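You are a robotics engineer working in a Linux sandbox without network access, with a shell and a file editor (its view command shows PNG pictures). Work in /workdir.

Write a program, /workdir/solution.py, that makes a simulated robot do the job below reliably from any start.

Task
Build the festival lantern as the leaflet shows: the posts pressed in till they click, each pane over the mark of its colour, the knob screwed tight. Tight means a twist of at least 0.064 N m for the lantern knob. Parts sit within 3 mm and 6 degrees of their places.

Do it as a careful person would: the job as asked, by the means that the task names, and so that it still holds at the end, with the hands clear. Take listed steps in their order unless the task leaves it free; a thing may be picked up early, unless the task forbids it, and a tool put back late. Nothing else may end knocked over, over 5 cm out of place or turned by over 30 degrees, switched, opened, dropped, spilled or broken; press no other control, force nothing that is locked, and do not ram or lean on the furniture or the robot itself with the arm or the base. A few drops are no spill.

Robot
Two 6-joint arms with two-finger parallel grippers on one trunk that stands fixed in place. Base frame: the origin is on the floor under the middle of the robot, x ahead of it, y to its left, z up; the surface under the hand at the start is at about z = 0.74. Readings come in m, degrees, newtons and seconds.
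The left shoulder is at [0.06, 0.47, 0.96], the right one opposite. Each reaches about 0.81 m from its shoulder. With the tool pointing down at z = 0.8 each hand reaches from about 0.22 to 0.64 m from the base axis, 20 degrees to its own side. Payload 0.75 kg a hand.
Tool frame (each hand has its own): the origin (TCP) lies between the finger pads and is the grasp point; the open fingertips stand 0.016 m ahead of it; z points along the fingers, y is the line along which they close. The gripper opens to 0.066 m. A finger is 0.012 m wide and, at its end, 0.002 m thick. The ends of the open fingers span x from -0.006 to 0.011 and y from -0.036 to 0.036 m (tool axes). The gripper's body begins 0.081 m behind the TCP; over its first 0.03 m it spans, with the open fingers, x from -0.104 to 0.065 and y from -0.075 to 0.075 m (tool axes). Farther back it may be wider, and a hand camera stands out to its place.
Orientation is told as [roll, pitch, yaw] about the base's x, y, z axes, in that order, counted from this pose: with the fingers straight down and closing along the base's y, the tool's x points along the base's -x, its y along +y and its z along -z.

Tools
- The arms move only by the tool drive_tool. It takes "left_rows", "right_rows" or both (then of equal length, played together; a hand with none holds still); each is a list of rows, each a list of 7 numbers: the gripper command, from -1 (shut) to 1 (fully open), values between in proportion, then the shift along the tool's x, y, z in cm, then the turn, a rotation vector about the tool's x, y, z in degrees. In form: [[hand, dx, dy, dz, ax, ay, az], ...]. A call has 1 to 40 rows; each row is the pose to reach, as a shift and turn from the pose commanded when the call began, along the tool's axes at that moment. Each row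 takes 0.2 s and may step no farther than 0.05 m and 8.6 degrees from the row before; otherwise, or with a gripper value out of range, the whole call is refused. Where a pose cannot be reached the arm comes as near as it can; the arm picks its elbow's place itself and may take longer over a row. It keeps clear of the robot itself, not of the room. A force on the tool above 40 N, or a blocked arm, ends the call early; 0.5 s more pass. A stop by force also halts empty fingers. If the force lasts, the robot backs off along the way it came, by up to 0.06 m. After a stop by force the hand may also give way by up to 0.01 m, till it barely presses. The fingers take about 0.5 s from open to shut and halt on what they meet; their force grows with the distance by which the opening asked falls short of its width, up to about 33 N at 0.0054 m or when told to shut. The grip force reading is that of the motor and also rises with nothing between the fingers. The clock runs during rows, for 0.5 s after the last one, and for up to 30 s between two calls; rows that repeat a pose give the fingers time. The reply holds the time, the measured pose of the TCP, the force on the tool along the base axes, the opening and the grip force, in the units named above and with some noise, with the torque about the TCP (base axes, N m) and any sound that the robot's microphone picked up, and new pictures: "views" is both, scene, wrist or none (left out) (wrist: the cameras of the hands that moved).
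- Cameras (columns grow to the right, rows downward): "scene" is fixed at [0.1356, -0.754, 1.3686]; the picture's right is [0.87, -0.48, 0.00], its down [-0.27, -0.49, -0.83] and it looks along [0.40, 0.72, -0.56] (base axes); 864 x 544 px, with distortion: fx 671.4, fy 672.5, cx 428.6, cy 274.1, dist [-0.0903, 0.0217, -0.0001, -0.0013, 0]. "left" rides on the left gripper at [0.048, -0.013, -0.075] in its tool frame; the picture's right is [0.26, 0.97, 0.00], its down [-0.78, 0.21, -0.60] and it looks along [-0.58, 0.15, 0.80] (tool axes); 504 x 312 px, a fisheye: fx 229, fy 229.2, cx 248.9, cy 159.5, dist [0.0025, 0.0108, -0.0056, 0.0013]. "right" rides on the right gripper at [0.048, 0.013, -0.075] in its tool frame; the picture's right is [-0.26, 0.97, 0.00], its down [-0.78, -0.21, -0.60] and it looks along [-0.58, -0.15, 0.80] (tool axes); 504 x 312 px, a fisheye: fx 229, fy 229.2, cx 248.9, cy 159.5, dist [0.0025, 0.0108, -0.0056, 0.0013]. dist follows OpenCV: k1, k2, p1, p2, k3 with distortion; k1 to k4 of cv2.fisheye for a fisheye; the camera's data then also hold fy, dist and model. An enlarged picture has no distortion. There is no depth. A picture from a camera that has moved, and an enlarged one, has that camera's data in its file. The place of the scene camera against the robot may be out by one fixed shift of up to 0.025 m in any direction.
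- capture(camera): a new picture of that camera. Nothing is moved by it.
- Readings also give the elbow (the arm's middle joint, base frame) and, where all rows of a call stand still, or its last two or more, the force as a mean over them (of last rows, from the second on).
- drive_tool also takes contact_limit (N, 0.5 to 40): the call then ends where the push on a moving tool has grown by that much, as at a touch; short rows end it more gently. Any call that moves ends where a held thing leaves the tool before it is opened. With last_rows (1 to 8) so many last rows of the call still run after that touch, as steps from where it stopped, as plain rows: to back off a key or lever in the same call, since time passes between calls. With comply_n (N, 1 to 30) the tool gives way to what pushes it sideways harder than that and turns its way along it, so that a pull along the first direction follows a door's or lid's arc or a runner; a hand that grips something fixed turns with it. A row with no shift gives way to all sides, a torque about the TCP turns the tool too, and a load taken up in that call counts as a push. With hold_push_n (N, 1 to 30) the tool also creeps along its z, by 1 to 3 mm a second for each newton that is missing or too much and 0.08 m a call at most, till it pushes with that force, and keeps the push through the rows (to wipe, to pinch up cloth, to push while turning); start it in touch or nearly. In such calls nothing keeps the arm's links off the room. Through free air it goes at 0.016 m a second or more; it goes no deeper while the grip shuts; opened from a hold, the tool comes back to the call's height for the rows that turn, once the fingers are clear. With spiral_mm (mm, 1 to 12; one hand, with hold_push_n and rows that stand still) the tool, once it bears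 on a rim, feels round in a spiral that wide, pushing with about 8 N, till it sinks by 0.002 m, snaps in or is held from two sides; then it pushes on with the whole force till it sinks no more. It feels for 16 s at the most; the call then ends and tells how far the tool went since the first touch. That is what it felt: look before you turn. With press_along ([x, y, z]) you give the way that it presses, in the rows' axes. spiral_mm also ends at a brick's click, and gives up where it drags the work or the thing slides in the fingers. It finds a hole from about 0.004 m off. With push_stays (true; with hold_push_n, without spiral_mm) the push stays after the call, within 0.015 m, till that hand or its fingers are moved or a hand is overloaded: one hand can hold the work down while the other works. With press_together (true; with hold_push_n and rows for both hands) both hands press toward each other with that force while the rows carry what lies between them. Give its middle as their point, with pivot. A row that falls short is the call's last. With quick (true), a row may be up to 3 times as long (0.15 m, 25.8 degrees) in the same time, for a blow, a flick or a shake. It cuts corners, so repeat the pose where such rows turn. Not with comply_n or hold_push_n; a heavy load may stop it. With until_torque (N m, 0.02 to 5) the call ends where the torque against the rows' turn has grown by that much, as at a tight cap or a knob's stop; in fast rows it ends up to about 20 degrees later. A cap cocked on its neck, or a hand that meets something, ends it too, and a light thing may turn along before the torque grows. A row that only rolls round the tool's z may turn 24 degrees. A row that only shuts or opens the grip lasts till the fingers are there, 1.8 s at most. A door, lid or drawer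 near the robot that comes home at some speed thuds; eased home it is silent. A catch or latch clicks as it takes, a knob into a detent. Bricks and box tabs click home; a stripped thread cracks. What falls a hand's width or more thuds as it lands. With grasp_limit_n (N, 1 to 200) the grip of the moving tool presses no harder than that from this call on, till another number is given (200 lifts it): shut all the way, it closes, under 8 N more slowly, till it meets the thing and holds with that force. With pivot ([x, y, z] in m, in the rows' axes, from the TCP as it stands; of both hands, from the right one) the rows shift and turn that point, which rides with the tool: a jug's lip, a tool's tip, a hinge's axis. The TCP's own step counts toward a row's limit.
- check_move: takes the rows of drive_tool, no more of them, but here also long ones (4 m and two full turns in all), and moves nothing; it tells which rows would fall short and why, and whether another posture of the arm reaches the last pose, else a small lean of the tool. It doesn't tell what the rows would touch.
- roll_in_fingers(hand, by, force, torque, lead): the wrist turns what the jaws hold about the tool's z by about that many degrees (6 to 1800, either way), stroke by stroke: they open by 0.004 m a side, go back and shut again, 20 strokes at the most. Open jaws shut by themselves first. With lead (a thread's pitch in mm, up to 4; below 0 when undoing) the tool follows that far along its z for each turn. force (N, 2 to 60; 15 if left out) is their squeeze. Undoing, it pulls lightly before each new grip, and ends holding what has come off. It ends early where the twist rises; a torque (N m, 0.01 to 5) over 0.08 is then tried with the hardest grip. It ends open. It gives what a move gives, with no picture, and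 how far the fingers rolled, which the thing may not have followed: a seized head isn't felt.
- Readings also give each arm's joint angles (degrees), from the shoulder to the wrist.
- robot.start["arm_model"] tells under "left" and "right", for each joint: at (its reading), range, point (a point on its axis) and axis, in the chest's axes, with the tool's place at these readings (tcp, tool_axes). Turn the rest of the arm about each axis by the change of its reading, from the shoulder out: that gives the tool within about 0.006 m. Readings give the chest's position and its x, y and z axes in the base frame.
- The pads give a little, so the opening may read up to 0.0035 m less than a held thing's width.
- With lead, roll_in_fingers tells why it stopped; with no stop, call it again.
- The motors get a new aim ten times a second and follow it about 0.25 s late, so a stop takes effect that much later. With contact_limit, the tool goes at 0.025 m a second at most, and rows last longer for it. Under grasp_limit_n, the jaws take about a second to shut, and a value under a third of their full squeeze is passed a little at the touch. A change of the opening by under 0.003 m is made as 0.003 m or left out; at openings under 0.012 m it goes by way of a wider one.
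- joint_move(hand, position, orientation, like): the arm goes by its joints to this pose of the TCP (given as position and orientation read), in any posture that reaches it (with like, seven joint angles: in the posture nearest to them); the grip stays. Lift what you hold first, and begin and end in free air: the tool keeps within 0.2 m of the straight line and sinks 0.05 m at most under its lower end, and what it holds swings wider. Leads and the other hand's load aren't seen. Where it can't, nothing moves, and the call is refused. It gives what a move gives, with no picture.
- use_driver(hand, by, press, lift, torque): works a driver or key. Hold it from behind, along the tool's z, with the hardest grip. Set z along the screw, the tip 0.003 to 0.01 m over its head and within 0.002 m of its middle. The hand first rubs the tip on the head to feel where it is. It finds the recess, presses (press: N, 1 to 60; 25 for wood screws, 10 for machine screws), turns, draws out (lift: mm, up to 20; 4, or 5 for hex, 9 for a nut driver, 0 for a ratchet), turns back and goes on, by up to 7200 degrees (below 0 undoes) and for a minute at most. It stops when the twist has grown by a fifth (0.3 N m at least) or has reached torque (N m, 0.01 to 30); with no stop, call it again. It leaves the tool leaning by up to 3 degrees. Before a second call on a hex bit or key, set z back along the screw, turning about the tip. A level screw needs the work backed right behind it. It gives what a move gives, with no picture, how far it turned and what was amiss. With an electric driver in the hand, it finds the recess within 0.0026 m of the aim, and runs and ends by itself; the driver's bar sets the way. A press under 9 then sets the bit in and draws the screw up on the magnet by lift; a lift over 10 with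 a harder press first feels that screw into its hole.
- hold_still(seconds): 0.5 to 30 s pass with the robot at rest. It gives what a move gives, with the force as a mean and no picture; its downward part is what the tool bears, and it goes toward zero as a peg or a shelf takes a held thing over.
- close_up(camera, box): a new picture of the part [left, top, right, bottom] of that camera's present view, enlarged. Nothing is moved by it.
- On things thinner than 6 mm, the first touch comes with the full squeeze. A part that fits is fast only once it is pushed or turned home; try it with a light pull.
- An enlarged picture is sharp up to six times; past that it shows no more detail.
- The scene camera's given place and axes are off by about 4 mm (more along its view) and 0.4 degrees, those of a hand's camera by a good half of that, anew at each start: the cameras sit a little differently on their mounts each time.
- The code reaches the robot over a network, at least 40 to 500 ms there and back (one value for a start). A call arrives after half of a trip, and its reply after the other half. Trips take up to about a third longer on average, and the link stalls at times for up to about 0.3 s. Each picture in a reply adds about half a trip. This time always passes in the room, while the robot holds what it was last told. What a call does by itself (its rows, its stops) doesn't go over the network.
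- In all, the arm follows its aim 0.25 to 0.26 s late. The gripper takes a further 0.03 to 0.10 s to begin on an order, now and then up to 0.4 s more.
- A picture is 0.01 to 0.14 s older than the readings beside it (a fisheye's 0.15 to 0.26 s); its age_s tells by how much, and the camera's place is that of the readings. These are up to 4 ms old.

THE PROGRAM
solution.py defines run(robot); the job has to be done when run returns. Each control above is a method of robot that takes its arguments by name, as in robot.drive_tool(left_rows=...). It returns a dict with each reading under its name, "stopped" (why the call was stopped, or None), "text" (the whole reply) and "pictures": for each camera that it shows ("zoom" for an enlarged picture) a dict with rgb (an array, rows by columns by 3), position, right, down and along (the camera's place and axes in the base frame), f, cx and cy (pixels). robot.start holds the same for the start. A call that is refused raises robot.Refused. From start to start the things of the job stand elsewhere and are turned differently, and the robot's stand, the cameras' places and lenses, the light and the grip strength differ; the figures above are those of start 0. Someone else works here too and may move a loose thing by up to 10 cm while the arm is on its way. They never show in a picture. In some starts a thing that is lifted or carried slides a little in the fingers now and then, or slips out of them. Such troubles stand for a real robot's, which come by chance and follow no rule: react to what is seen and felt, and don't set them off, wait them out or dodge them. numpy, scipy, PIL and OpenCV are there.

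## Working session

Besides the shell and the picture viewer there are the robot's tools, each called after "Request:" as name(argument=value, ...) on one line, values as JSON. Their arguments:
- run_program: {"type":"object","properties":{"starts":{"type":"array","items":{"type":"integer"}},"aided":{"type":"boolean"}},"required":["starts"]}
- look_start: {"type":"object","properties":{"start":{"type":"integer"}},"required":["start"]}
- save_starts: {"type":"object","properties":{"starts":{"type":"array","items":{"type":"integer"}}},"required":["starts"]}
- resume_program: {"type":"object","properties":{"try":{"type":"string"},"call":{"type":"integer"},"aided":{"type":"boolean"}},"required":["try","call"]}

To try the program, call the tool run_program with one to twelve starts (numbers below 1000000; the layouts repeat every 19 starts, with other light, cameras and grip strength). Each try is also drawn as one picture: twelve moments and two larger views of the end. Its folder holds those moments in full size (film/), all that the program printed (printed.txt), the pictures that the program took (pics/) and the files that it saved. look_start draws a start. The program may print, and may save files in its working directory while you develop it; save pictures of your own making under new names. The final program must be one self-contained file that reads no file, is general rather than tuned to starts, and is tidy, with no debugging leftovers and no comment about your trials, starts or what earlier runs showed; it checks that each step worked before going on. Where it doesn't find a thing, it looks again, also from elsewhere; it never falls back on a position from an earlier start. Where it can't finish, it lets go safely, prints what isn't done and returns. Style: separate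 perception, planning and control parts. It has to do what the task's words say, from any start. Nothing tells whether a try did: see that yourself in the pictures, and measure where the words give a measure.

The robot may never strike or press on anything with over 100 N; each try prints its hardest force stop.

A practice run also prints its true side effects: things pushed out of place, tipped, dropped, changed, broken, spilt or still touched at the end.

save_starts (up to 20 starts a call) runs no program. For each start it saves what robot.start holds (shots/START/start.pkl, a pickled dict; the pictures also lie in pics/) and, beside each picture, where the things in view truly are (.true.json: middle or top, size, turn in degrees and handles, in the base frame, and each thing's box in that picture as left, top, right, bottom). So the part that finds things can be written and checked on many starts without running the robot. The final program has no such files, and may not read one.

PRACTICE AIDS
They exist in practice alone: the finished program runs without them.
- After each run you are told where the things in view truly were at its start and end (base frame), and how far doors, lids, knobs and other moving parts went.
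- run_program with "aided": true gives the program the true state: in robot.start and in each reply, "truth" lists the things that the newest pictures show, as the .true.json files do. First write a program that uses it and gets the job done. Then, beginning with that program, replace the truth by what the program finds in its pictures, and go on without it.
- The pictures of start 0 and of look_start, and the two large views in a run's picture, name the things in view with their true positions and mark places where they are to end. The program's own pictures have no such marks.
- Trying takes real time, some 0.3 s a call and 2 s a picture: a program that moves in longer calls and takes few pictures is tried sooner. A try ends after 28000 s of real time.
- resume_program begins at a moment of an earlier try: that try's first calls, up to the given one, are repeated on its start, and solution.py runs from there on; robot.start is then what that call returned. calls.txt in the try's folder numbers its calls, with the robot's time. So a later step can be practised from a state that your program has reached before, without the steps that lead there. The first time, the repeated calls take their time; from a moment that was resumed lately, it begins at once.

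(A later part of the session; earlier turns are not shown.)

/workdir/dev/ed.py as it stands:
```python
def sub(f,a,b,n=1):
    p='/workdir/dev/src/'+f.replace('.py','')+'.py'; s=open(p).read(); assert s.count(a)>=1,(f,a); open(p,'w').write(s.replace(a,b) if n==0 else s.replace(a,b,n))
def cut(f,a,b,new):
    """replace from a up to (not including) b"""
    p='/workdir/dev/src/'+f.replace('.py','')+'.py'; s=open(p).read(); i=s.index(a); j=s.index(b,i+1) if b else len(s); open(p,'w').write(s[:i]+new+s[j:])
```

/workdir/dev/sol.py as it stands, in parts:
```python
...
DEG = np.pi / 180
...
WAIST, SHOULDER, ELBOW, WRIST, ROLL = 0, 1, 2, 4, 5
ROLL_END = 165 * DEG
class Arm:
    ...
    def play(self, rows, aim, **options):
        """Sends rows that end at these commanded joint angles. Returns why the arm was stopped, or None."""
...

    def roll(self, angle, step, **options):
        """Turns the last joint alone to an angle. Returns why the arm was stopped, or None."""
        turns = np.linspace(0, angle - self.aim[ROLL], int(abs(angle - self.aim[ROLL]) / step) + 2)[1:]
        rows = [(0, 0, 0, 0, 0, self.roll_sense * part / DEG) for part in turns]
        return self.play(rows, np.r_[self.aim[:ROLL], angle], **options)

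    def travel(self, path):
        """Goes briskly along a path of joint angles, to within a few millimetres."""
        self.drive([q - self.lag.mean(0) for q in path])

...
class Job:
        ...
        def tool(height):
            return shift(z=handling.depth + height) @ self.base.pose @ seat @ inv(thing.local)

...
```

```bash
cd /workdir && cat dev/src/e_world.py
```

```text
NOWHERE = shift(5, 0, 0)


class Thing:
    """A shape at a pose. It rides with its holder: another thing, an arm or nothing."""

    def __init__(self, kind, pose, holder=None):
        self.kind, self.shape, self.local, self.holder = kind, SHAPES[kind], pose, holder
        self.colour, self.handling = None, HANDLING.get(kind)
        self.slot, self.home = pose, None      # its first place, on its holder, and where it was last picked up
        self.failed_grips = []                 # the lines along which the fingers have closed on it in vain

    @property
    def pose(self):
        return self.local if self.holder is None else self.holder.pose @ self.local

    @property
    def position(self):
        return self.pose[:3, 3]

    @property
    def toppled(self):
        return self.kind in RESTING_TILTS and tilt_of(self.pose) > 25 * DEG

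    @property
    def guise(self):
        """The name of the shape by which a camera places the thing."""
        if self.kind == "pane" and not isinstance(self.holder, Thing):
            return "held pane"
        return "lying dome" if self.kind == "dome" and self.toppled else self.kind

    def put(self, pose, holder=None):
        self.holder, self.local = holder, pose if holder is None else inv(holder.pose) @ pose


class World:
    """All things whose places are known."""

    def __init__(self):
        self.things = [Thing("robot", np.eye(4))]
        self.floor = TABLE + 0.145       # the hands stay above all that may stand there, till it has been seen

    def add(self, kind, pose, holder=None):
        self.things.append(Thing(kind, pose, holder))
        return self.things[-1]

    def on(self, holder, kind=None):
        return [thing for thing in self.things if thing.holder is holder and kind in (None, thing.kind)]

    def on_tray(self, pose, height):
        """A pose on the table or, if it lies in the tray, that pose raised to a height over the tray's floor."""
        tray = self.on(None, "tray")[0].pose
        place = apply(inv(tray), pose[:3, 3])[:2]
        if np.any(np.abs(place) > TRAY_INSIDE):
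            return pose
        return frame(pose[:3, :3], (*pose[:2, 3], apply(tray, (*place, TRAY_FLOOR + height))[2]))

    def family(self, thing):
        return [thing, *self.on(thing)]

    def landmarks(self, thing):
        """The parts on a thing that help to place it.

        The bare marks tell more than the first few posts, and the ring more than what lies in its shadow.
        """
        parts = [part for part in self.on(thing) if part.kind not in ROUND_KINDS]
        return self.on(thing, "ring") or (parts if thing.kind == "rack" or len(parts) >= 6 else [])

    def group(self, thing):
        return Group([(SHAPES[thing.guise], np.eye(4))] + [(part.shape, part.local) for part in self.landmarks(thing)])

    def scenery(self, without=()):
        return [(thing.shape, thing.pose) for thing in self.things if thing not in without]


class Clearance:
    """Tells how far a hand and its load stay from the table and from the things not ignored."""

    def __init__(self, world, openings, load=None, ignore=()):
        """The fingers may move between the openings. load is a shape with its pose in the tool's frame."""
        self.cloud = np.vstack([apply(pose, shape.cloud) for shape, pose in world.scenery(ignore)])
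        halves = np.ravel(openings) / 2
        parts = [(Solid(np.vstack([solid.corners + (0, side * half, 0) for half in halves])), np.eye(4))
                 for finger, side in zip(FINGERS, (1, -1)) for solid in finger.solids]
        parts += [(solid, np.eye(4)) for solid in HAND.solids]
        if load:
            parts.append((load[0].hull, load[1]))
        self.planes = [solid.planes @ inv(pose) for solid, pose in parts]
        corners = [apply(pose, solid.corners) for solid, pose in parts]
        self.bounds = [(c.min(0) - 0.03, c.max(0) + 0.03) for c in corners]
        self.corners, self.floor = np.vstack(corners), world.floor

    def __call__(self, tool):
        corners = apply(tool, self.corners)
        room = min(corners[:, 2].min() - self.floor, 0.03)
        near = self.cloud[self.cloud[:, 2] > corners[:, 2].min() - 0.03]
        local = apply(inv(tool), near[norm(near - tool[:3, 3], axis=1) < 0.3])
        for planes, (low, high) in zip(self.planes, self.bounds):
            points = local[np.all((local > low) & (local < high), axis=1)]
            if len(points):
                room = min(room, (points @ planes[:, :3].T + planes[:, 3]).max(1).min())
        return room


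ROUTE_MARGIN = 0.018


def plan_route(chain, clearance, q, goal):
    """Joint angles along a way between two postures that keeps clear of everything, or None."""
    ends = [chain.pose(q), chain.pose(goal)]
    rooms = [clearance(end) for end in ends]

    def free_leg(a, b):
        path = chain.swing(a, b)
        for before, after in zip([a] + path, path):
            for pose in (chain.pose((before + after) / 2), chain.pose(after)):
                need = min(room - 2 * MM + 0.25 * norm(pose[:3, 3] - end[:3, 3]) for end, room in zip(ends, rooms))
                if clearance(pose) < min(need, ROUTE_MARGIN):
                    return None
        return path

    def through(vias):
        stops, path = [q, *vias, goal], []
        for a, b in zip(stops, stops[1:]):
            leg = None if b is None else free_leg(a, b)
            if leg is None:
                return None
            path += leg + leg[-1:]
        return path

    def raised(seed, z):
        pose = chain.pose(seed)
        pose[2, 3] = max(pose[2, 3], z)
        inward = unit((chain.shoulder - pose[:3, 3]) * [1, 1, 0])
        options = (chain.joints(frame(position=inward * back) @ pose, seed) for back in np.arange(0, 0.13, 0.01))
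        return next((option for option in options if option is not None), None)

    def proposals():
        yield []
        for z in np.arange(min(end[2, 3] for end in ends) + 0.03, 1.13, 0.025):
            yield [raised(end, z) for end, pose in zip((q, goal), ends) if pose[2, 3] < z]
        random = np.random.default_rng(0)
        for _ in range(150):
            seeds = [q + (goal - q) * share for share in np.sort(random.random(random.integers(1, 3)))]
            yield [chain.joints(frame(position=random.normal((0, 0, 0.05), 0.06)) @ chain.pose(seed), seed)
                   for seed in seeds]

    return next((path for path in map(through, proposals()) if path), None)


def view_posture(chain, target, distance, roll=0.0, tilt=0.0, lean=0.0, off=22 * DEG):
    """Joint angles at which the camera sees a point from a distance, so far off the tool's axis, or None."""
    rotation = tool_rotation(bearing(target - chain.shoulder) + roll, tilt, lean)
    sight = chain.mount[:3, 3] * [1, 0, 1] + distance * np.array([-np.sin(off), 0, np.cos(off)])
    return chain.joints(frame(rotation, target - rotation @ sight))


def free_view(chain, clearance, target, distance, *angles):
    """Like view_posture, but from farther off where the hand would otherwise come near to something."""
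    for more in np.arange(0, 0.2, 0.025):
        q = view_posture(chain, target, distance + more, *angles)
        if q is not None and clearance(chain.pose(q)) > 0.025:
            return q
    return None


def grips_at(point, yaws, tilts, spot=PAD):
    """Poses of the tool, in a thing's frame, with a spot of the tool at a point. Takes millimetres and degrees."""
    return [frame(tool_rotation(yaw * DEG, tilt * DEG), np.array(point) * MM) @ shift(*-spot)
            for tilt in tilts for yaw in yaws]


def turned(poses, angles):
    return [upright((0, 0, 0), angle * DEG) @ pose for angle in angles for pose in poses]


class Handling:
    """How one kind of part is taken and put in. Lengths are given in millimetres.

    width is what the fingers close on and opening how far they open for it; angles are the turns that
    leave the part as it was; foot is its lowest point and depth how far that goes into the seat;
    lift frees it from where it stood, and watch is the height from which the seat shows past it.
    """

    def __init__(self, grips, width, opening, angles=(), depth=0, lift=0, watch=0, foot=0, spare_grips=()):
        self.grips, self.spare_grips, self.angles = grips, spare_grips, angles
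        self.width, self.opening, self.depth = width * MM, opening * MM, depth * MM
        self.lift, self.watch, self.foot = lift * MM, watch * MM, UP * foot * MM


ROUND, SIXFOLD, TWOFOLD = range(0, 360, 20), range(0, 360, 60), (0, 180)
HANDLING = {
    "candle": Handling(grips_at((0, 0, 31), ROUND, (15, 25, 35)), 38, 62, ROUND, 6, 25, 25),
    "post": Handling(grips_at((0, 0, 82), range(30, 390, 60), (0, 12, 22, 32)), 17, 38, SIXFOLD, 13, 32, 15, foot=-13),
    "pane": Handling(turned([grips_at((tilt / 3, 0, 92), [0], [tilt])[0] for tilt in (0, 12, -12, 24, -24)], TWOFOLD),
                     3, 24, TWOFOLD, 106, 30, 20),
    "ring": Handling(turned(grips_at((0, 54.8, 7), TWOFOLD, (0, 12, -12)), SIXFOLD), 29, 52, SIXFOLD, 10, 25, 20),
    "dome": Handling(grips_at((0, 0, 48), ROUND, (0, 12, 24, 34)), 23, 48, ROUND, 6, 25, 25),
    "knob": Handling(turned(grips_at((-PAD[0] / MM, 0, 9.5), [0], [0]), ROUND), 24, 44, ROUND, 5, 25, 42,
                     spare_grips=[grip for z in (9.5, 15.5) for grip in grips_at((0, 0, z), ROUND, (0, 8, 16))]),
    "base": Handling(turned(grips_at((0, 48.1, -2), TWOFOLD, (0, 15, -15)), SIXFOLD), 57, 66),
}
RIGHTING_LIFT = 40 * MM
PIN_GRIPS = grips_at((0, 0, POST_BODY / MM - 1), range(30, 390, 60), (0, 12, 22), FINGERTIP)


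def lantern_grips(parts):
    """The grips by which the lantern, with these parts on it, is best drawn over the table, and their handling."""
    panes, posts, candles, rings, domes = ([part.local for part in parts if part.kind == kind]
                                           for kind in ("pane", "post", "candle", "ring", "dome"))
    for kind, tops in (("dome", domes), ("ring", rings)):
        if tops:
            return [tops[0] @ grip for grip in HANDLING[kind].grips], HANDLING[kind]
    if panes:
        return [pane @ grip for pane in panes for grip in grips_at((0, 0, 92), TWOFOLD, [0])], HANDLING["pane"]
    if posts:
        return [upright(post[:3, 3], bearing(post[:3, 3])) @ grip
                for post in posts for grip in grips_at((0, 0, 99), (90, 270), [0])], HANDLING["post"]
    if candles:
        return grips_at((0, 0, 14), ROUND, (0, 15)), HANDLING["candle"]
    return HANDLING["base"].grips, HANDLING["base"]


def pinched(thing, grip):
    """A part's pose in the tool's frame once the fingers have centred it. A pane also lies flat between them."""
    pose = shift(y=-apply(thing.local @ grip, PAD)[1]) @ thing.local
    flatten = turn(np.cross((pose @ grip)[:3, 1], (0, 1, 0))) if thing.kind == "pane" else np.eye(3)
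    return frame(flatten, PAD - flatten @ PAD) @ pose


def rise_over(thing, grip):
    """How far above a grip the fingertips are clear of the thing."""
    return apply(thing.pose, thing.shape.corners)[:, 2].max() - apply(thing.pose @ grip, PAD)[2] + 0.02


def short_of(thing, grip, distance):
    """The tool's pose so far before a grip. It comes from above, but to a toppled part along its fingers."""
    return thing.pose @ grip @ shift(z=-distance) if thing.toppled else shift(z=distance) @ thing.pose @ grip


def strain(q):
    """How awkward a posture is: near 0 for an easy one."""
    if q is None:
        return np.inf
    elbow, forearm, wrist, roll = q[2:] / DEG
    return (max(52 - elbow, 0) / 14) ** 2 + (max(40 - wrist, 0) / 18) ** 2 + (forearm / 45) ** 2 + (roll / 130) ** 2


def calibration_postures(chain, clearance, base, count):
    """Postures that show the base and differ as much as they can; the plainest one comes first."""
    pool = []
    for angles in itertools.product((0, 40, -40, 80, -80), (10, -12, 28), (0, 25, -25)):
        q = free_view(chain, clearance, base[:3, 3], 0.25, *np.array(angles) * DEG)
        eye = None if q is None else (chain.pose(q) @ chain.mount)[:3, 3]
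        if strain(q) < 2.5 and ROBOT_PLATE.hides(eye, apply(base, BASE.corners), 0.01).mean() < 0.2:
            pool.append(q)
    chosen = pool[:1]
    while len(chosen) < min(count, len(pool)):
        chosen.append(max(pool, key=lambda q: min(norm((q - other) * [1, 1, 1, 1.5, 1, 0.7]) for other in chosen)))
    return chosen[:1] + sorted(chosen[1:], key=lambda q: q[5])


def strain_over(chain, pose, rise):
    """The strain of going straight up and down between a pose and a height above it."""
    low = chain.joints(pose)
    return np.inf if low is None else max(strain(low), strain(chain.joints(shift(z=rise) @ pose, low)))


def slant(grip, scale):
    return ((np.pi - tilt_of(grip)) / scale) ** 2


def crowding(room):
    return np.inf if room < 1.5 * MM else (max(9 * MM - room, 0) / (5 * MM)) ** 2


def shunned(thing, tool):
    """A cost for closing the fingers along a line on which they have missed the thing before."""
    return sum(3 * (tool[:3, 1] @ axis) ** 8 for axis in thing.failed_grips)


def choose_seat(chain, clearance, handling, seat, held):
    """The easiest of the ways in which a part held like this fits its seat: the cost and the part's pose."""
    best = (np.inf, None)
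    for angle in handling.angles:
        pose = seat @ upright((0, 0, 0), angle * DEG)
        cost = strain_over(chain, pose @ inv(held), handling.depth + handling.watch)
        if cost < best[0]:
            best = min(best, (cost + crowding(clearance(pose @ inv(held))), pose), key=lambda option: option[0])
    return best


def choose_grip(chain, world, thing, seat):
    """The grip by which a part is most easily taken and put in its seat, or None."""
    handling = thing.handling
    clearance = Clearance(world, (handling.width, handling.opening), ignore=[thing])

    def first_cost(grip):
        pose = thing.pose @ grip
        rise = max(rise_over(thing, grip), handling.lift)
        return strain_over(chain, pose, rise) + slant(grip, 35 * DEG) + shunned(thing, pose)

    best = (np.inf, None)
    for grips in (handling.grips, handling.spare_grips):
        for cost, grip in sorted(((first_cost(grip), grip) for grip in grips), key=lambda option: option[0]):
            if cost < best[0]:
                cost += crowding(clearance(thing.pose @ grip))
            if cost < best[0]:
                cost += choose_seat(chain, clearance, handling, seat, inv(grip))[0]
            if cost < best[0]:
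                best = (cost, grip)
        if best[1] is not None:
            break
    return best[1]


def lying_grips(thing):
    """Grips across the waist of a toppled part, each with a cost for how far it is from a square and central one."""
    axis, waist = thing.pose[:3, 2], apply(thing.pose, UP * WAISTS[thing.kind])
    for yaw, tilt, higher in itertools.product(range(0, 360, 15), (45, 35, 20, 0, -20, -35, -45), (0, 2, 4)):
        rotation = tool_rotation(bearing(axis) + yaw * DEG, tilt * DEG)
        askew = np.arcsin(rotation[:, 1] @ axis)
        if abs(askew) < 18 * DEG:
            grip = inv(thing.pose) @ frame(rotation, waist + UP * higher * MM) @ shift(*-PAD)
            yield (askew / (8 * DEG)) ** 2 + higher ** 2 / 5 + shunned(thing, rotation), grip


def choose_righting(chain, world, thing):
    """How a toppled part is best set on its foot: the grip and the tool's pose for letting go, or None twice.

    It is let go where it first stood, since the ground there is flat and free, or else where it lies.
    """
    clearance = Clearance(world, (thing.handling.width, thing.handling.opening), ignore=[thing])
    passage = Clearance(world, (thing.handling.width + 8 * MM, thing.handling.opening))
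    middle = apply(thing.pose, UP * MIDDLES[thing.kind])
    grounds = [(0, thing.slot[:3, 3]), (4, (*middle[:2], apply(thing.pose, thing.shape.corners)[:, 2].min()))]

    def effort(tool):
        cost = strain_over(chain, tool, RIGHTING_LIFT)
        return cost + 3 * crowding(clearance(tool)) if cost < np.inf else cost

    def can_come(grip):
        return chain.joints(short_of(thing, grip, RIGHTING_LIFT)) is not None and passage(thing.pose @ grip) > 0

    best = (np.inf, None, None)
    grips = [(cost + effort(thing.pose @ grip), grip) for cost, grip in lying_grips(thing) if can_come(grip)]
    for grip_cost, grip in sorted(grips, key=lambda option: option[0]):
        for (ground_cost, ground), tilt, yaw in itertools.product(grounds, (45, -45, 35, -35, 20, -20), ROUND):
            rotation = tool_rotation(yaw * DEG, tilt * DEG) @ grip[:3, :3].T
            cost = grip_cost + ground_cost + tilt_of(rotation) / (6 * DEG)
            if cost < best[0]:
                end = shift(*ground) @ shift(z=2 * MM) @ resting_pose(thing.kind, rotation) @ grip
                best = min(best, (cost + effort(end), grip, end), key=lambda option: option[0])
    return best[1:]


def choose_touch(chain, clearance, thing, grips):
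    """The easiest of these grips on a thing that stays where it is: the cost and the grip."""
    options = [(strain_over(chain, thing.pose @ grip, rise_over(thing, grip)) + slant(grip, 7 * DEG), grip)
               for grip in grips]
    return min(((cost + crowding(clearance(thing.pose @ grip)), grip) for cost, grip in options if cost < np.inf),
               key=lambda option: option[0], default=(np.inf, None))


def choose_screwing(chain, knob):
    """The grip along the knob's axis from which the wrist can roll on farthest: the cost and the grip."""
    postures = [(chain.joints(shift(z=rise_over(knob, grip) + 4 * MM) @ knob.pose @ grip), grip)
                for grip in knob.handling.grips]
    q, grip = min(postures, key=lambda option: np.inf if option[0] is None else option[0][-1])
    return (np.inf, None) if q is None else (strain(q), grip)


def haul_poses(start, move, angle):
    count = int(max(norm(move) / (6 * MM), abs(angle) / (4 * DEG))) + 2
    return [upright(start[:3, 3] + move * share, yaw_of(start) + angle * share) for share in np.linspace(0, 1, count)]


def choose_haul(chain, clearance, grips, poses):
    """The easiest grip by which the lantern can be drawn through these poses: the cost and the grip."""
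    best = (np.inf, None)
    for grip in grips:
        cost, q = strain_over(chain, poses[0] @ grip, 0.04) + slant(grip, 20 * DEG), None
        worst = strain_over(chain, poses[-1] @ grip, 0.04)
        for pose in poses[::3]:
            if cost + worst < best[0]:
                q = chain.joints(pose @ grip, q)
                worst = max(worst, strain(q) + crowding(clearance(pose @ grip)))
        if cost + worst < best[0]:
            best = (cost + worst, grip)
    return best


def choose_work_place(room, base, left, right):
    """A place for the lantern that both arms reach well, and to which the base can slide over bare table."""
    def away(chain):
        return norm((GRID - chain.shoulder)[..., :2], axis=2)

    cost = (2 * np.maximum(away(right) - 0.525, 0) + np.maximum(away(left) - 0.55, 0)
            + np.maximum(0.29 - GRID[..., 0], 0) + 3 * np.maximum(0.094 - room, 0) + 0.02 * norm(GRID - base, axis=2))
    start = np.array(np.unravel_index(norm(GRID - base, axis=2).argmin(), cost.shape))
    least = min(room[tuple(start)], 0.084)
    for cell in zip(*np.unravel_index(np.argsort(cost, axis=None), cost.shape)):
        if room[tuple(np.linspace(start, cell, 30).round().astype(int).T)].min() >= least:
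            return GRID[cell]


def choose_facing(chain, place):
    """The way that the middle one of three bays is to face. Far out, the hand only reaches oblique bays."""
    way = (chain.shoulder - place)[:2]
    return bearing(way) + (30 * DEG if norm(way) > 0.575 else 0)
```

```bash
cd /workdir && grep -n "roll_sense\|\.roll(" dev/src/*.py dev/x_drop4.py; cat dev/src/d_chain.py | sed -n 1,60p; cat dev/x_drop4.py; cat dev/build.sh; cat dev/ed.py
```

```text
dev/src/a_geometry.py:122:    ends = np.roll(corners, -1, axis=0)
dev/src/f_arm.py:21:        self.roll_sense = np.sign(self.chain.axes[ROLL] @ self.chain.tool[:3, 2])
dev/src/f_arm.py:95:        rows = [(0, 0, 0, 0, 0, self.roll_sense * part / DEG) for part in turns]
dev/src/f_arm.py:207:        stopped = self.roll(min(ROLL_END, self.aim[ROLL] + 39 * step), step, until_torque=torque)
dev/src/h_job.py:383:                start[ROLL] += twisted * arm.roll_sense
dev/src/h_job.py:436:            arm.roll(-ROLL_END, 22 * DEG)
# ======================================================================================
# Planning
# ======================================================================================

JOINTS = [0, 1, 3, 4, 5, 6]          # the readings hold one entry that is no joint
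LEAST_ELBOW = 33 * DEG               # straighter than this the arm cannot be placed well
LEAST_WRIST = 14 * DEG               # and straighter than this the wrist winds up
LIMIT_MARGIN = 7 * DEG


def tool_rotation(yaw, tilt=0.0, lean=0.0):
    """Fingers down and turned by yaw; tilt swings them away from the camera, lean to the side."""
    return turn(UP * yaw) @ turn([0, -tilt, 0]) @ turn([lean, 0, 0]) @ FINGERS_DOWN


def camera_pose(picture):
    axes = np.array([picture["right"], picture["down"], picture["along"]], float).T
    return frame(Rotation.from_matrix(axes).as_matrix(), picture["position"])


class Chain:
    """The kinematics of one arm. Joint angles are always those that the motors read."""

    def __init__(self, start, side):
        model = start["arm_model"][side]
        chest = frame(np.array(start["chest axes"]).T, start["chest position"])
        self.home = np.array(model["at"])[JOINTS] * DEG
        self.axes = unit(np.array(model["axis"])[JOINTS] @ chest[:3, :3].T)
        self.points = apply(chest, np.array(model["point"])[JOINTS])
        self.limits = np.array(model["range"])[JOINTS] * DEG + [LIMIT_MARGIN, -LIMIT_MARGIN]
        self.limits[[2, 4], 0] = LEAST_ELBOW, LEAST_WRIST
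        axes = Rotation.from_matrix(np.array(model["tool_axes"]).T).as_matrix()
        self.tool = chest @ frame(axes, model["tcp"])
        self.shoulder = self.points[1]
        self.hand_length = norm(self.tool[:3, 3] - self.points[4])
        self.given_mount = inv(self.tool) @ camera_pose(start["pictures"][side])
        self.mount = self.given_mount
        self.offsets = np.zeros(6)

    def links(self, q):
        """The tool's pose as the motors read it, with each joint's axis and point."""
        pose, axes, points = np.eye(4), np.empty((6, 3)), np.empty((6, 3))
        for j, (axis, point, angle) in enumerate(zip(self.axes, self.points, q - self.home)):
            axes[j], points[j] = pose[:3, :3] @ axis, pose[:3, :3] @ point + pose[:3, 3]
            rotation = turn(axis * angle)
            pose = pose @ frame(rotation, point - rotation @ point)
        return pose @ self.tool, axes, points

    def read_pose(self, q):
        return self.links(q)[0]

    def pose(self, q):
        """Where the tool truly is."""
        return self.links(q + self.offsets)[0]

    def jacobian(self, q, point):
        """How a point that rides with the tool shifts and turns with each joint."""
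        _, axes, points = self.links(q + self.offsets)
        return np.vstack([np.cross(axes, point - points).T, axes.T])



KINDS = ('dome',) * 2 + ('knob',) * 6
def experiment(robot):
    job = Job(robot); job.steps = _Steps(job.steps[:2]); job.work()
    rnd = np.random.default_rng(int(time.time() * 1e3) % 100000); arm = job.call('right'); dead = set(); out = []
    seats = dict(ring=shift(z=POST_BODY), dome=shift(z=0.111), knob=shift(z=0.171), candle=shift(z=-RECESS))
    def truth(kind):
        t = [t for t in (robot.capture(camera='scene').get('truth') or []) if kind in t['name'] and 'tray' not in t['name']]
        return ([int(v * 1e3) for v in t[0]['centre']], t[0].get('tilt')) if t else None
    def get(thing, look):
        job.part, job.seat = thing, seats[thing.kind]; seen = []
        for attempt in range(MOST_SETBACKS + 1 - look):
            try:
                if attempt or look: job.take_stock(); seen.append(int(tilt_of(thing.pose) / DEG))
                if thing.holder is not arm: job.take(arm, thing, job.seat)
                job.measure_held(arm, thing); return seen
            except Upset as e:
                seen.append(str(e)[:28]); last = e
        raise Trouble(str(seen))
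    def down(thing):
        job.set_down(arm, thing); thing.put(thing.pose); job.release(arm, thing.handling.opening, 0.045)
    job.steps = _Steps([('c', job.set_candle)]); job.work()
    def stow(thing, z):
        if thing.holder is not arm: get(thing, 0)
        pose = choose_seat(arm.chain, lambda T: 1, thing.handling, job.base.pose @ shift(z=z), thing.local)[1]
        job.look.go(arm, arm.chain.joints(shift(z=0.065) @ pose @ inv(thing.local))); arm.slide(pose @ inv(thing.local), free=False)
        thing.put(thing.pose); job.release(arm, 0.045, 0.07)
    stow(job.ring, 0.008)
    _measure = job.look.measure
    job.look.measure = lambda a, t, *r: t is job.base or _measure(a, t, *r)
    job.sits_right = lambda *a: False
    for n, kind in enumerate(KINDS):
        if kind in dead: continue
        thing = getattr(job, kind); thing.failed_grips = []
        try:
            if thing.holder is not arm: get(thing, 0)
            h = thing.handling
            pose = choose_seat(arm.chain, Clearance(job.world, h.opening, ignore=[thing]), h, job.base.pose @ seats[kind], thing.local)[1]
            path = plan_route(arm.chain, job.look.clearance(arm), arm.q, arm.chain.joints(shift(z=h.depth + h.watch) @ pose @ inv(thing.local)))
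            top = arm.chain.pose(path[-1])[2, 3]; u = rnd.random()
            if kind == 'knob':
                arm.rise(max(0.01, (top - arm.pose[2, 3]) * min(u * 2, 1)), 0.03, free=False)
                path = plan_route(arm.chain, job.look.clearance(arm), arm.q, path[-1]); k = int(max(u - 0.5, 0) * 0.6 * len(path))
                if k: arm.travel(path[:k])
                at = (thing.position * 1e3).astype(int).tolist(); tr('INJECT', kind, at)
                arm.set_opening(arm.opening + 0.005); arm.travel(path[k:k + 2]); arm.move_fingers(0)
            else:
                cl = job.look.clearance(arm); opts = []
                for t, y, d in itertools.product((-80, -65, -50, 50, 65, 80), range(0, 360, 15), (0, -0.04, -0.08)):
                    R = tool_rotation(y * DEG, t * DEG) @ thing.local[:3, :3]
                    if tilt_of(R) < 76 * DEG: continue
                    T = shift(*thing.slot[:3, 3]) @ shift(x=d, z=0.02) @ resting_pose(kind, R) @ inv(thing.local); q = arm.chain.joints(T)
                    if q is not None and cl(T) > 0.012: opts.append((strain(q) / 4 + abs(tilt_of(R) - 105 * DEG) * 4 + rnd.random(), q))
                if not opts: out.append((kind, 'no injection')); down(thing); continue
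                job.look.go(arm, min(opts, key=lambda o: o[0])[1]); at = int(tilt_of(thing.pose) / DEG); tr('INJECT', kind, at)
                arm.move_fingers(0.06); arm.rise(0.07); arm.move_fingers(0)
            out.append((ncall(), kind, at, truth(kind))); tr('LANDED', out[-1])
            out[-1] += ('OK', get(thing, 1))
            if n == 1:
                cl = job.look.clearance(arm); T = [shift(*job.base.position[:2], TABLE + 0.003) @ shift(*(0.15 * heading(a * DEG))) @ upright((0, 0, 0), y * DEG) @ inv(thing.local) for a in (0, 20, -20, 40) for y in ROUND]
                T = min(T, key=lambda T: strain_over(arm.chain, T, 0.05) + 300 * (0.025 - min(cl(shift(z=0.022) @ T), 0.025)))
                job.look.go(arm, arm.chain.joints(shift(z=0.04) @ T)); arm.slide(T, free=False); thing.put(thing.pose); job.release(arm, 0.048, 0.045)
        except Trouble as e:
            out.append((ncall(), kind, 'FAILED', str(e)[:150])); dead.add(kind); thing.put(NOWHERE)
            arm.move_fingers(FULL_OPENING); job.look.withdraw(arm, 0.03)
        finally: open('drops.txt', 'w').write('\n'.join(map(str, out)) + '\n')
    del EVENTS[:]
#!/bin/bash
# build.sh [extra files] -> dev build ; build.sh final -> clean build.  Always writes dev/sol.py (importable, no hooks)
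cd /workdir/dev
cat src/*.py > sol.py
if [ "$1" = final ]; then cp sol.py ../solution.py; else cat sol.py hooks.py "$@" > ../solution.py; fi
python3 -c "import ast;ast.parse(open('/workdir/solution.py').read())" && wc -l ../solution.py
def sub(f,a,b,n=1):
    p='/workdir/dev/src/'+f.replace('.py','')+'.py'; s=open(p).read(); assert s.count(a)>=1,(f,a); open(p,'w').write(s.replace(a,b) if n==0 else s.replace(a,b,n))
def cut(f,a,b,new):
    """replace from a up to (not including) b"""
    p='/workdir/dev/src/'+f.replace('.py','')+'.py'; s=open(p).read(); i=s.index(a); j=s.index(b,i+1) if b else len(s); open(p,'w').write(s[:i]+new+s[j:])
```

```bash
cd /workdir && cat dev/src/g_look.py
```

```text
# ======================================================================================
# Looking
# ======================================================================================

# The places on the table at which each hand looks when it searches.
SEARCH_PLACES = {"right": [(0.33, -0.27), (0.52, -0.2), (0.5, -0.48), (0.38, -0.05), (0.3, -0.55)],
                 "left": [(0.42, 0.22), (0.38, 0.05), (0.45, 0.4)]}
# For each kind of thing: the height of its frame over its ground, and the least score and share that count as seen.
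SIGNS = {"base": (22 * MM, 0.25, 0.56), "rack": (0, 0.3, 0.55), "tray": (0, 0.25, 0.4), "candle": (0, 0.3, 0.65),
         "ring": (8 * MM, 0.4, 0.5), "dome": (0, 0.5, 0.5), "knob": (0, 0.45, 0.5), "post": (PEG, 0.5, 0.5),
         "pane": (0, 0.5, 0.76), "held pane": (0, 0.5, 0.71), "lying dome": (0, 0.8, 0.43)}


def loose_spread(kind, shifts, turn=3.0, tilt=1.0):
    """The uncertainty of a thing that stands somewhere; the turn of a round one does not matter."""
    return spread_of(shifts, (tilt, tilt, 0.05 if kind in ROUND_KINDS else turn))


class Lookout:
    """Moves the hand cameras about, and keeps the world up to date by what they see."""

    def __init__(self, arms, world):
        self.arms, self.world = arms, world
        self.sightings, self.placing = [], 0
        self.table_pictures = []

    def clearance(self, arm):
        held = self.world.on(arm)
        load = (held[0].shape, held[0].local) if held else None
        return Clearance(self.world, max(arm.opening, (arm.grip + 1) / 2 * FULL_OPENING), load, held)

    def withdraw(self, arm, least=0.0):
        """Lifts a hand straight up till it is clear of everything, or as far as it can."""
        clearance, target = self.clearance(arm), None
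        for height in np.arange(0.01, 0.17, 0.01):
            if arm.chain.line(arm.q, shift(z=height) @ arm.pose, 0.02) is None:
                break
            target = shift(z=height) @ arm.pose
            if height >= least and clearance(target) > 0.015:
                break
        if target is not None:
            arm.slide(target, 8 * MM, free=False)

    def go(self, arm, q):
        """Takes a hand, with what it holds, to a posture by a free way."""
        if not arm.anchored:
            arm.anchor()
        path = None if q is None else plan_route(arm.chain, self.clearance(arm), arm.q, q)
        if path is None:
            raise Upset(f"the {arm.side} hand finds no free way")
        arm.travel(path)

    def view(self, arm, target, distance, roll=0, tilt=0):
        """Takes a hand to where it sees a point. Tells whether it can."""
        if not self.world.on(arm):
            arm.set_opening(FULL_OPENING)
        q = free_view(arm.chain, self.clearance(arm), target, distance, roll * DEG, tilt * DEG)
        if q is not None:
            self.go(arm, q)
        return q is not None

    def circle(self, arm, target, distance):
        """Takes a hand round a point, and yields at each place from which it sees it."""
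        for roll in (0, 55, -55):
            if any(self.view(arm, target, distance, roll * share, tilt) for share, tilt in ((1, 10), (0.6, 25))):
                yield

    def park(self, arm):
        side = 1 if arm.side == "left" else -1
        self.go(arm, arm.chain.joints(frame(tool_rotation(side * 10 * DEG), (0.36, side * 0.52, 1.04))))

    def call(self, side):
        """The arm of one side, with the other one out of its way."""
        for arm in self.arms.values():
            if arm.side != side and abs(arm.pose[1, 3]) < 0.49:
                self.park(arm)
        return self.arms[side]

    def capture(self, arm):
        """A wide picture of the table. The last ones are kept."""
        self.table_pictures = [*self.table_pictures[-24:], arm.capture()]
        return self.table_pictures[-1]

    def close_up(self, arm, thing, border=8):
        return arm.close_up(apply(thing.pose, self.world.group(thing).corners), border)

    def fit(self, picture, thing, spread, slides=()):
        others = self.world.scenery([thing, *self.world.landmarks(thing)])
        return fit_slid(picture, self.world.group(thing), thing.pose, spread, others, slides)

    def measure(self, arm, thing, spread, picture=None, slides=()):
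        """Places a thing exactly by a close-up. Tells whether it was there."""
        fit = self.fit(picture or self.close_up(arm, thing), thing, spread, slides)
        seen = fit.share > SIGNS[thing.guise][2] - 0.01 * len(self.world.on(thing, "pane")) and fit.count > 8
        if seen:
            thing.put(fit.pose, thing.holder)
        return seen

    def recognise(self, arm, wide, thing):
        """Looks for a thing in a wide picture, and makes sure of it by a close-up. Tells whether it was found."""
        height, least_score, least_share = SIGNS[thing.kind]
        before, parts, fits = thing.pose, self.world.on(thing), []
        tilt = 0.3 if thing.kind in ("base", "rack") else 1 if thing.home is None else 2.5
        for score, pose in spot([wide], pattern_with(thing.kind, height, parts), 3):
            thing.put(self.world.on_tray(pose, height) if thing.kind in LOOSE_KINDS else shift(z=height) @ pose)
            if thing.kind == "base" and len(parts) < 8 and abs(wrap(yaw_of(pose) - yaw_of(before))) > np.pi / 2:
                thing.put(thing.pose @ upright((0, 0, 0), np.pi))
            if score > least_score and wide.shows(apply(thing.pose, thing.shape.corners)).mean() > 0.6:
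                fits.append((score, self.fit(wide, thing, loose_spread(thing.kind, (3, 3, 2), tilt=tilt))))
        for _, fit in sorted(fits, key=lambda found: -found[0] - found[1].share)[:2]:
            thing.put(fit.pose)
            if fit.share > 0.7 * least_share and self.measure(arm, thing, loose_spread(thing.kind, 2, 1.5, 1.5 * tilt)):
                return True
        thing.put(before)
        return False

    def fit_resting(self, pictures, thing, shape, place):
        """The best fit among all the ways in which a part may stand or lie at a place."""
        others, leeway = self.world.scenery([thing]), np.array([4, 4, 1.5]) * max(1, shape.size / 0.06)

        def agreed(pose):
            ground = inv(pose) @ place
            spread = spread_of(leeway, (3, 3, 6) if tilt_of(pose) > 8 * DEG else (2, 2, 0.05), ground)
            fits = [fit_pose(picture, shape, pose, spread, others, 1) for picture in pictures]
            drift = np.mean([untwist(inv(pose) @ fit.pose) for fit in fits], axis=0)
            return Fit(pose @ twist(drift), np.mean([fit.share for fit in fits]), min(fit.count for fit in fits))

        best = sorted((agreed(place @ rest) for rest in resting_poses(thing.kind)), key=lambda fit: -fit.share)[:4]
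        return max(best + [agreed(fit.pose) for fit in best], key=lambda fit: fit.share)

    def recognise_toppled(self, arm, wide, thing):
        """Like recognise, for a part that may stand or lie. It takes pictures from several sides to tell which."""
        guise = "lying dome" if thing.kind == "dome" else thing.kind
        shape, (_, least_score, least_share) = SHAPES[guise], SIGNS[guise]
        room = lathe([(0.7, 0), (0.7, 1)], 8) * max(0.05, 0.9 * shape.size)
        places = [self.world.on_tray(pose, 0) for score, pose in spot([wide], PATTERNS[guise], 2)
                  if score > 0.6 * least_score]
        firsts = [(place, arm.close_up(apply(place, room))) for place in places
                  if wide.shows(apply(place, room)).mean() > 0.7]
        for place, first in firsts:
            fit = self.fit_resting([first], thing, shape, place)
            if fit.share > least_share + 0.05:
                place[:2, 3] = apply(fit.pose, UP * MIDDLES[thing.kind])[:2]
                more = [arm.close_up(apply(place, room)) for _ in self.circle(arm, place[:3, 3], 0.19 + shape.size)]
                fit = self.fit_resting([first, *more], thing, shape, place)
                if fit.share > least_share + 0.05 and fit.count > 15:
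                    thing.put(fit.pose)
                    return True
        return False

    def search(self, arm, things, near=(), toppled=False):
        """Looks from one place after the other till all these things are found."""
        missing, recognise = list(things), self.recognise_toppled if toppled else self.recognise
        for roll, distance in ((0, 0.4), (50, 0.33), (-50, 0.33), (0, 0.27)):
            for place in [*near, *SEARCH_PLACES[arm.side]]:
                if not self.view(arm, np.array([*place[:2], TABLE]), distance, roll):
                    continue
                wide = self.capture(arm)
                missing = [thing for thing in missing if not recognise(arm, wide, thing)]
                if not missing:
                    return
        raise Trouble("cannot find the " + " and the ".join(thing.kind for thing in missing))

    def spot_base(self, picture, base):
        """Finds the base in a picture whose own pose is only roughly known."""
        score, pose = spot([picture], PATTERNS["base"], 1)[0]
        pose = shift(z=BASE_HEIGHT) @ pose
        if abs(wrap(yaw_of(pose) - yaw_of(base.pose))) > np.pi / 2:
            pose = pose @ upright((0, 0, 0), np.pi)
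        fit = fit_pose(picture, BASE, pose, spread_of((3, 3, 10), 3), [(ROBOT_PLATE, np.eye(4))])
        found = score > 0.45 and fit.share > 0.6
        if found:
            base.put(fit.pose)
        return found

    def find_base(self, arm, base):
        if self.spot_base(arm.capture(), base):
            return
        for place in [(0.38, -0.05), (0.38, -0.2), (0.42, 0.05), *SEARCH_PLACES[arm.side]]:
            if self.view(arm, np.array([*place, TABLE]), 0.36, 0, 10) and self.spot_base(arm.capture(), base):
                return
        raise Trouble("cannot find the base")

    def count_sightings(self, arm):
        return sum(sighting[0] == arm.side for sighting in self.sightings)

    def calibrate(self, arm, base):
        """Sights the base from several sides, to learn where the arm and its camera truly are."""
        chains = {side: one.chain for side, one in self.arms.items()}
        arm.set_opening(FULL_OPENING)
        for q in calibration_postures(arm.chain, Clearance(self.world, FULL_OPENING), base.pose, 5):
            self.go(arm, q)
            before = base.pose
            spotted = self.spot_base(self.capture(arm), base)
            if norm((base.position - before[:3, 3])[:2]) > (45 if self.count_sightings(arm) < 2 else 22) * MM:
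                before, self.placing = base.pose, self.placing + 1
            picture = self.close_up(arm, base)
            fit = self.fit(picture, base, spread_of(2, 1) if spotted else spread_of(4, 1.5))
            base.put(before)
            if fit.share > SIGNS["base"][2]:
                self.sightings.append((arm.side, picture.q, inv(picture.pose) @ fit.pose, self.placing))
                base.put(calibrate(chains, self.sightings)[self.placing])

    def find_rack(self, arm, rack, near=()):
        """Finds the rack, and makes sure that its row is not taken for one that begins some places earlier or later."""
        self.search(arm, [rack], near)
        for _ in range(4):
            self.view(arm, apply(rack.pose, RACK_MIDDLE), 0.36)
            picture, pose, fits = self.close_up(arm, rack, 40), rack.pose, []
            for places in (0, -1, 1):
                rack.put(pose @ shift(x=places * RACK_PITCH))
                fits.append(self.fit(picture, rack, loose_spread("rack", 2, 1, 0.5)))
            best = max(fits, key=lambda fit: fit.share)
            rack.put(best.pose)
            if best is fits[0]:
                return

    def find_in_rack(self, arm, rack, part):
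        """Looks from several sides for a part that has stayed in its place in the rack, or has fallen back there."""
        self.find_rack(arm, rack, [apply(rack.pose, RACK_MIDDLE)])
        for roll, size in ((0, 1.5), (40, 3), (-40, 3)):
            part.put(rack.pose @ part.slot, rack)
            spread = loose_spread(part.kind, size, 2 * size, size)
            if self.view(arm, part.position + UP * 0.08, 0.22, roll, 10) and self.measure(arm, part, spread):
                return
        part.put(NOWHERE)
        raise Trouble(f"cannot find the {part.kind}")

    def read_colours(self, arm, rack):
        """Tells the panes in the rack by their colours, two of each."""
        panes = self.world.on(rack, "pane")
        for roll in (None, 0, 40, -40):
            if roll is not None and not self.view(arm, panes[2].position + UP * 0.08, 0.3, roll, 15):
                continue
            picture = arm.close_up(np.vstack([apply(pane.pose, PANE.corners) for pane in panes]))
            for pane in panes:
                pane.colour = pane_colour(picture, pane.pose, self.world.scenery([pane])) or pane.colour
            if sorted(str(pane.colour) for pane in panes) == sorted(MARK_COLOURS):
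                return
        raise Trouble("cannot tell the colours of the panes")

    def overview(self):
        """The wide pictures of the table, each placed by what is now known of the arm that took it."""
        for picture in self.table_pictures:
            picture.pose = picture.chain.pose(picture.q) @ picture.chain.mount
        return self.table_pictures

    def spot_leaflet(self, leaflet):
        """Places the leaflet, so that the hands can keep off it."""
        score, pose = spot(self.overview(), PATTERNS["leaflet"], 1)[0]
        if score > 0.3:
            leaflet.put(pose)
```

```bash
cd /workdir/dev && python3 - <<'E'
from ed import *
sub('f_arm',"        self.roll_sense = np.sign(self.chain.axes[ROLL] @ self.chain.tool[:3, 2])\n","")
sub('d_chain',"        self.shoulder = self.points[1]\n","        self.shoulder = self.points[1]\n        self.roll_sense = np.sign(self.axes[-1] @ self.tool[:3, 2])      # of the last joint about the tool's z\n")
cut('f_arm',"    def roll(self","    def travel",'''    @property
    def rolled(self):
        """The commanded angle of the last joint, counted about the tool's z."""
        return self.chain.roll_sense * self.aim[ROLL]

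    def roll(self, angle, step, **options):
        """Turns the last joint alone to such an angle. Returns why the arm was stopped, or None."""
        turns = np.linspace(0, angle - self.rolled, int(abs(angle - self.rolled) / step) + 2)[1:]
        rows = [(0, 0, 0, 0, 0, part / DEG) for part in turns]
        return self.play(rows, np.r_[self.aim[:ROLL], self.chain.roll_sense * angle], **options)

''')
sub('f_arm',"min(ROLL_END, self.aim[ROLL] + 39 * step)","min(ROLL_END, self.rolled + 39 * step)")
sub('h_job',"arm.roll_sense","arm.chain.roll_sense")
sub('e_world',"np.inf if option[0] is None else option[0][-1])","np.inf if option[0] is None else chain.roll_sense * option[0][-1])")
E
cd /workdir && dev/build.sh x_drop4.py && cat dev/hooks.py
```

```text
2671 ../solution.py


# ---------------------------------------------------------------- development hooks
import pickle, time, traceback, sys, types, io, base64, zlib
np.set_printoptions(suppress=True, precision=1, linewidth=200)
LOG = []; PICS = []; MOVES = []; NOTES = []; FITS = []; CKPT = {}; TRACE = []; DEPTH = [0]; CALL0 = [0]; EVENTS = []
def ncall(): return CALL0[0] + len(LOG) - 1
def tr(*a):
    TRACE.append('%4d %5.0f ' % (ncall(), ROBOT.t) + ' ' * DEPTH[0] + ' '.join(str(x) for x in a))
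def mmdeg(g): return np.r_[g[:3] * 1e3, g[3:] / DEG]
def _strip(r):
    r = dict(r); r['pictures'] = {c: {k: v for k, v in p.items() if k != 'rgb'} for c, p in r.get('pictures', {}).items()}; return r
class Rec:
    def __init__(s, robot):
        s.r = robot; s.start = robot.start; s.Refused = robot.Refused; s.real = {}; s.t = robot.start.get('t', 0); s.truth = robot.start.get('truth')
        LOG.append(('start', {}, _strip(robot.start)))
    def __getattr__(s, name):
        f = getattr(s.r, name)
        def g(**k):
            t0 = time.time()
            try: r = f(**k)
            except s.Refused as e:
                tr('REFUSED', name, e); raise
            s.real[name] = s.real.get(name, 0) + time.time() - t0
            LOG.append((name, k, _strip(r))); s.t = r.get('t', s.t); s.truth = r.get('truth', s.truth)
            odd = {a: b for a, b in r.items() if not a.startswith(('left_', 'right_', 'chest', 'text', 'truth', 'pictures', 'arm_model', 'mean force')) and a != 't' and 'allow a turn' not in a and b is not None and name not in ('capture', 'close_up')}
            if odd: tr('!', name, str(odd.get('stopped') or '')[:200], str({a: b for a, b in odd.items() if 'stopped' not in a})[:200])
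            return r
        return g
_as_picture = Arm.as_picture
def _as_picture2(self, data):
    p = _as_picture(self, data); p.index = len(PICS); p.call = ncall(); p.tool = self.pose
    PICS.append(dict(side=self.side, pose=p.pose, tool=p.tool, q=p.q, opening=self.opening, call=ncall(), f=data['f'], cx=data['cx'], cy=data['cy'], position=np.array(data['position'])))
    return p
Arm.as_picture = _as_picture2
_creep = Arm.creep
def _creep2(self, path, *a, **k):
    q0 = self.q.copy(); lag = self.lag.copy(); aim0 = self.aim.copy(); r = _creep(self, path, *a, **k)
    MOVES.append(dict(side=self.side, q0=q0, aim0=aim0, path=np.array(path), q=self.q.copy(), aim=self.aim.copy(), lag=lag, stopped=r, call=ncall(), k=k, a=a))
    tr('creep', len(path), 'miss', mmdeg(gap(self.chain.pose(path[-1]), self.pose)), 'F', np.array(self.reply[self.side + '_force']), 'op %.1f' % (self.opening * 1e3))
    return r
Arm.creep = _creep2
_fit_pose, _fit_slid, INNER = fit_pose, fit_slid, [0]
def fit_slid(picture, shape, expected, covariance, others, slides):
    INNER[0] = 1; f = _fit_slid(picture, shape, expected, covariance, others, slides); INNER[0] = 0
    return _note_fit(f, [picture], shape, expected, covariance, others)
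def fit_pose(picture, shape, expected, covariance, others=(), keep=3):
    f = _fit_pose(picture, shape, expected, covariance, others, keep)
    return f if INNER[0] else _note_fit(f, [picture], shape, expected, covariance, others)
def _note_fit(f, pictures, shape, expected, covariance, others):
    names = {id(v): k for k, v in SHAPES.items()}
    members = [(names.get(id(s)), T) for s, T in getattr(shape, 'members', [(shape, np.eye(4))])]
    FITS.append(dict(index=[p.index for p in pictures], call=pictures[0].call, members=members, expected=expected, cov=covariance, others=[(names.get(id(s)), T) for s, T in others], pose=f.pose, share=f.share, count=f.count))
    tr('fit#%d' % (len(FITS) - 1), members[0][0], 'pic', pictures[0].call, 'share %.2f n %.0f' % (f.share, f.count), mmdeg(gap(expected, f.pose)), 'at', f.pose[:3, 3] * 1e3)
    return f
def _show(x):
    if isinstance(x, Thing): return x.kind
    if isinstance(x, Arm): return x.side
    if isinstance(x, (str, bool, np.bool_)): return str(x)
    if isinstance(x, float): return '%.4f' % x
    return ''
def _wrap(cls, name, after=None):
    f = getattr(cls, name, None)
    if f is None: return
    def g(self, *a, **k):
        if after is None: tr('>', name, *[s for s in map(_show, a) if s])
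        DEPTH[0] += 1; n = len(LOG)
        try: r = f(self, *a, **k)
        except Trouble as e:
            if not getattr(e, 'told', 0): e.told = 1; tr('RAISE', type(e).__name__, e); EVENTS.append('%d:%s' % (ncall(), e))
            raise
        finally: DEPTH[0] -= 1
        if after: tr(name, after(self, r, len(LOG) - n, *a))
        elif _show(r): tr('<', name, _show(r))
        return r
    g.__name__ = name; setattr(cls, name, g)
for _n in [n for n, v in vars(Job).items() if callable(v) and not n.startswith('_') and n not in ('height', 'emptiest', 'work', 'find_lantern', 'measure_held', 'release', 'call', 'count_clicks', 'turn_to_face', 'arrange_lantern')]: _wrap(Job, _n)
for _n in ('search', 'calibrate', 'read_colours', 'park', 'recognise'): _wrap(Lookout, _n)
_wrap(Arm, 'settle', lambda s, r, n, *a: 'miss %.2f calls %d wl %.2f q %s' % (r * 1e3, n, s.wrist_lag / DEG, (s.q / DEG).round()))
_wrap(Arm, 'sink', lambda s, r, n, tip, goal: '%s F %s' % ((apply(s.pose, tip) - goal) * 1e3, np.array(s.reply[s.side + '_force'])))
_wrap(Arm, 'press', lambda s, r, n, *a: 'clicks %s calls %d' % (s.clicks, n))
_wrap(Arm, 'bear_down', lambda s, r, n, *a: '%.0f at %s F %s op %.1f' % (a[1], s.pose[:3, 3] * 1e3, np.array(s.reply[s.side + '_force']), s.opening * 1e3))
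_wrap(Arm, 'move_fingers', lambda s, r, n, *a: 'op %.1f f %.0f' % (s.opening * 1e3, s.reply[s.side + '_grasp_force']))
_wrap(Arm, 'screw', lambda s, r, n, *a: '%s force %.1f q %.0f z %.1f' % (r, a[0], s.q[5] / DEG, s.pose[2, 3] * 1e3))
_wrap(Job, 'height', lambda s, r, n, *a: '%.1f' % (r * 1e3))
_wrap(Lookout, 'go', lambda s, r, n, arm, q: '%s %s' % (arm.pose[:3, 3] * 1e3, (q / DEG).round()))
class _P(pickle.Pickler):
    def persistent_id(self, o):
        if isinstance(o, Rec): return 'robot'
        if isinstance(o, Shape): return 'shape ' + next(k for k, v in SHAPES.items() if v is o)
        if isinstance(o, Picture): return 'none'
        if isinstance(o, type) and o.__module__ == Job.__module__: return 'class ' + o.__name__
class _U(pickle.Unpickler):
    def persistent_load(self, s):
        w = s.split(); return ROBOT if s == 'robot' else None if s == 'none' else SHAPES[w[1]] if w[0] == 'shape' else globals()[w[1]]
def checkpoint(job, name):
    for a in job.arms.values(): a.reply = _strip(a.reply)
    b = io.BytesIO(); _P(b).dump(job); CKPT[ncall()] = b.getvalue(); tr('CKPT', name)
class _Steps(list):
    def pop(self, i):
        r = list.pop(self, i); JOB.steps = list(self); checkpoint(JOB, r[0]); JOB.steps = self; return r
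_init = Job.__init__
def _init2(self, robot):
    globals()['JOB'] = self
    if 'RESUME' in globals() and robot.start['t'] > 1:
        one = min(RESUME, key=lambda r: abs(r[2] - robot.start['t']))
        CALL0[0] = one[0]; old = _U(io.BytesIO(zlib.decompress(base64.b64decode(one[1])))).load(); self.__dict__.update(old.__dict__)
        self.look.table_pictures = []; self.steps = [(a, getattr(self, getattr(b, '__name__', b))) for a, b in self.steps]
    else: _init(self, robot)
    if 'prepare' in globals(): prepare(self)
    self.steps = _Steps(self.steps)
Job.__init__ = _init2
_work = Job.work
def _work2(self):
    try: _work(self)
    except Exception: tr(traceback.format_exc()); raise
Job.work = _work2
_run = run
def run(robot):
    robot = Rec(robot); t0 = time.time(); globals()['ROBOT'] = robot
    try:
        (globals().get('experiment') or _run)(robot)
    except Exception:
        print(traceback.format_exc()[-130:]); tr(traceback.format_exc())
    finally:
        if 'JOB' in globals(): NOTES.append(('cal', {s: (a.chain.offsets, a.chain.mount) for s, a in JOB.arms.items()})); print('left to do', len(JOB.steps), EVENTS[:8])
        pickle.dump(dict(log=LOG, pics=PICS, moves=MOVES, notes=NOTES, fits=FITS, ckpt=CKPT), open('log.pkl', 'wb')); open('trace.txt', 'w').write('\n'.join(TRACE) + '\n')
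        print('real %.0f s' % (time.time() - t0), 'pics', len(PICS), 'cpu %.0f' % time.process_time())
```

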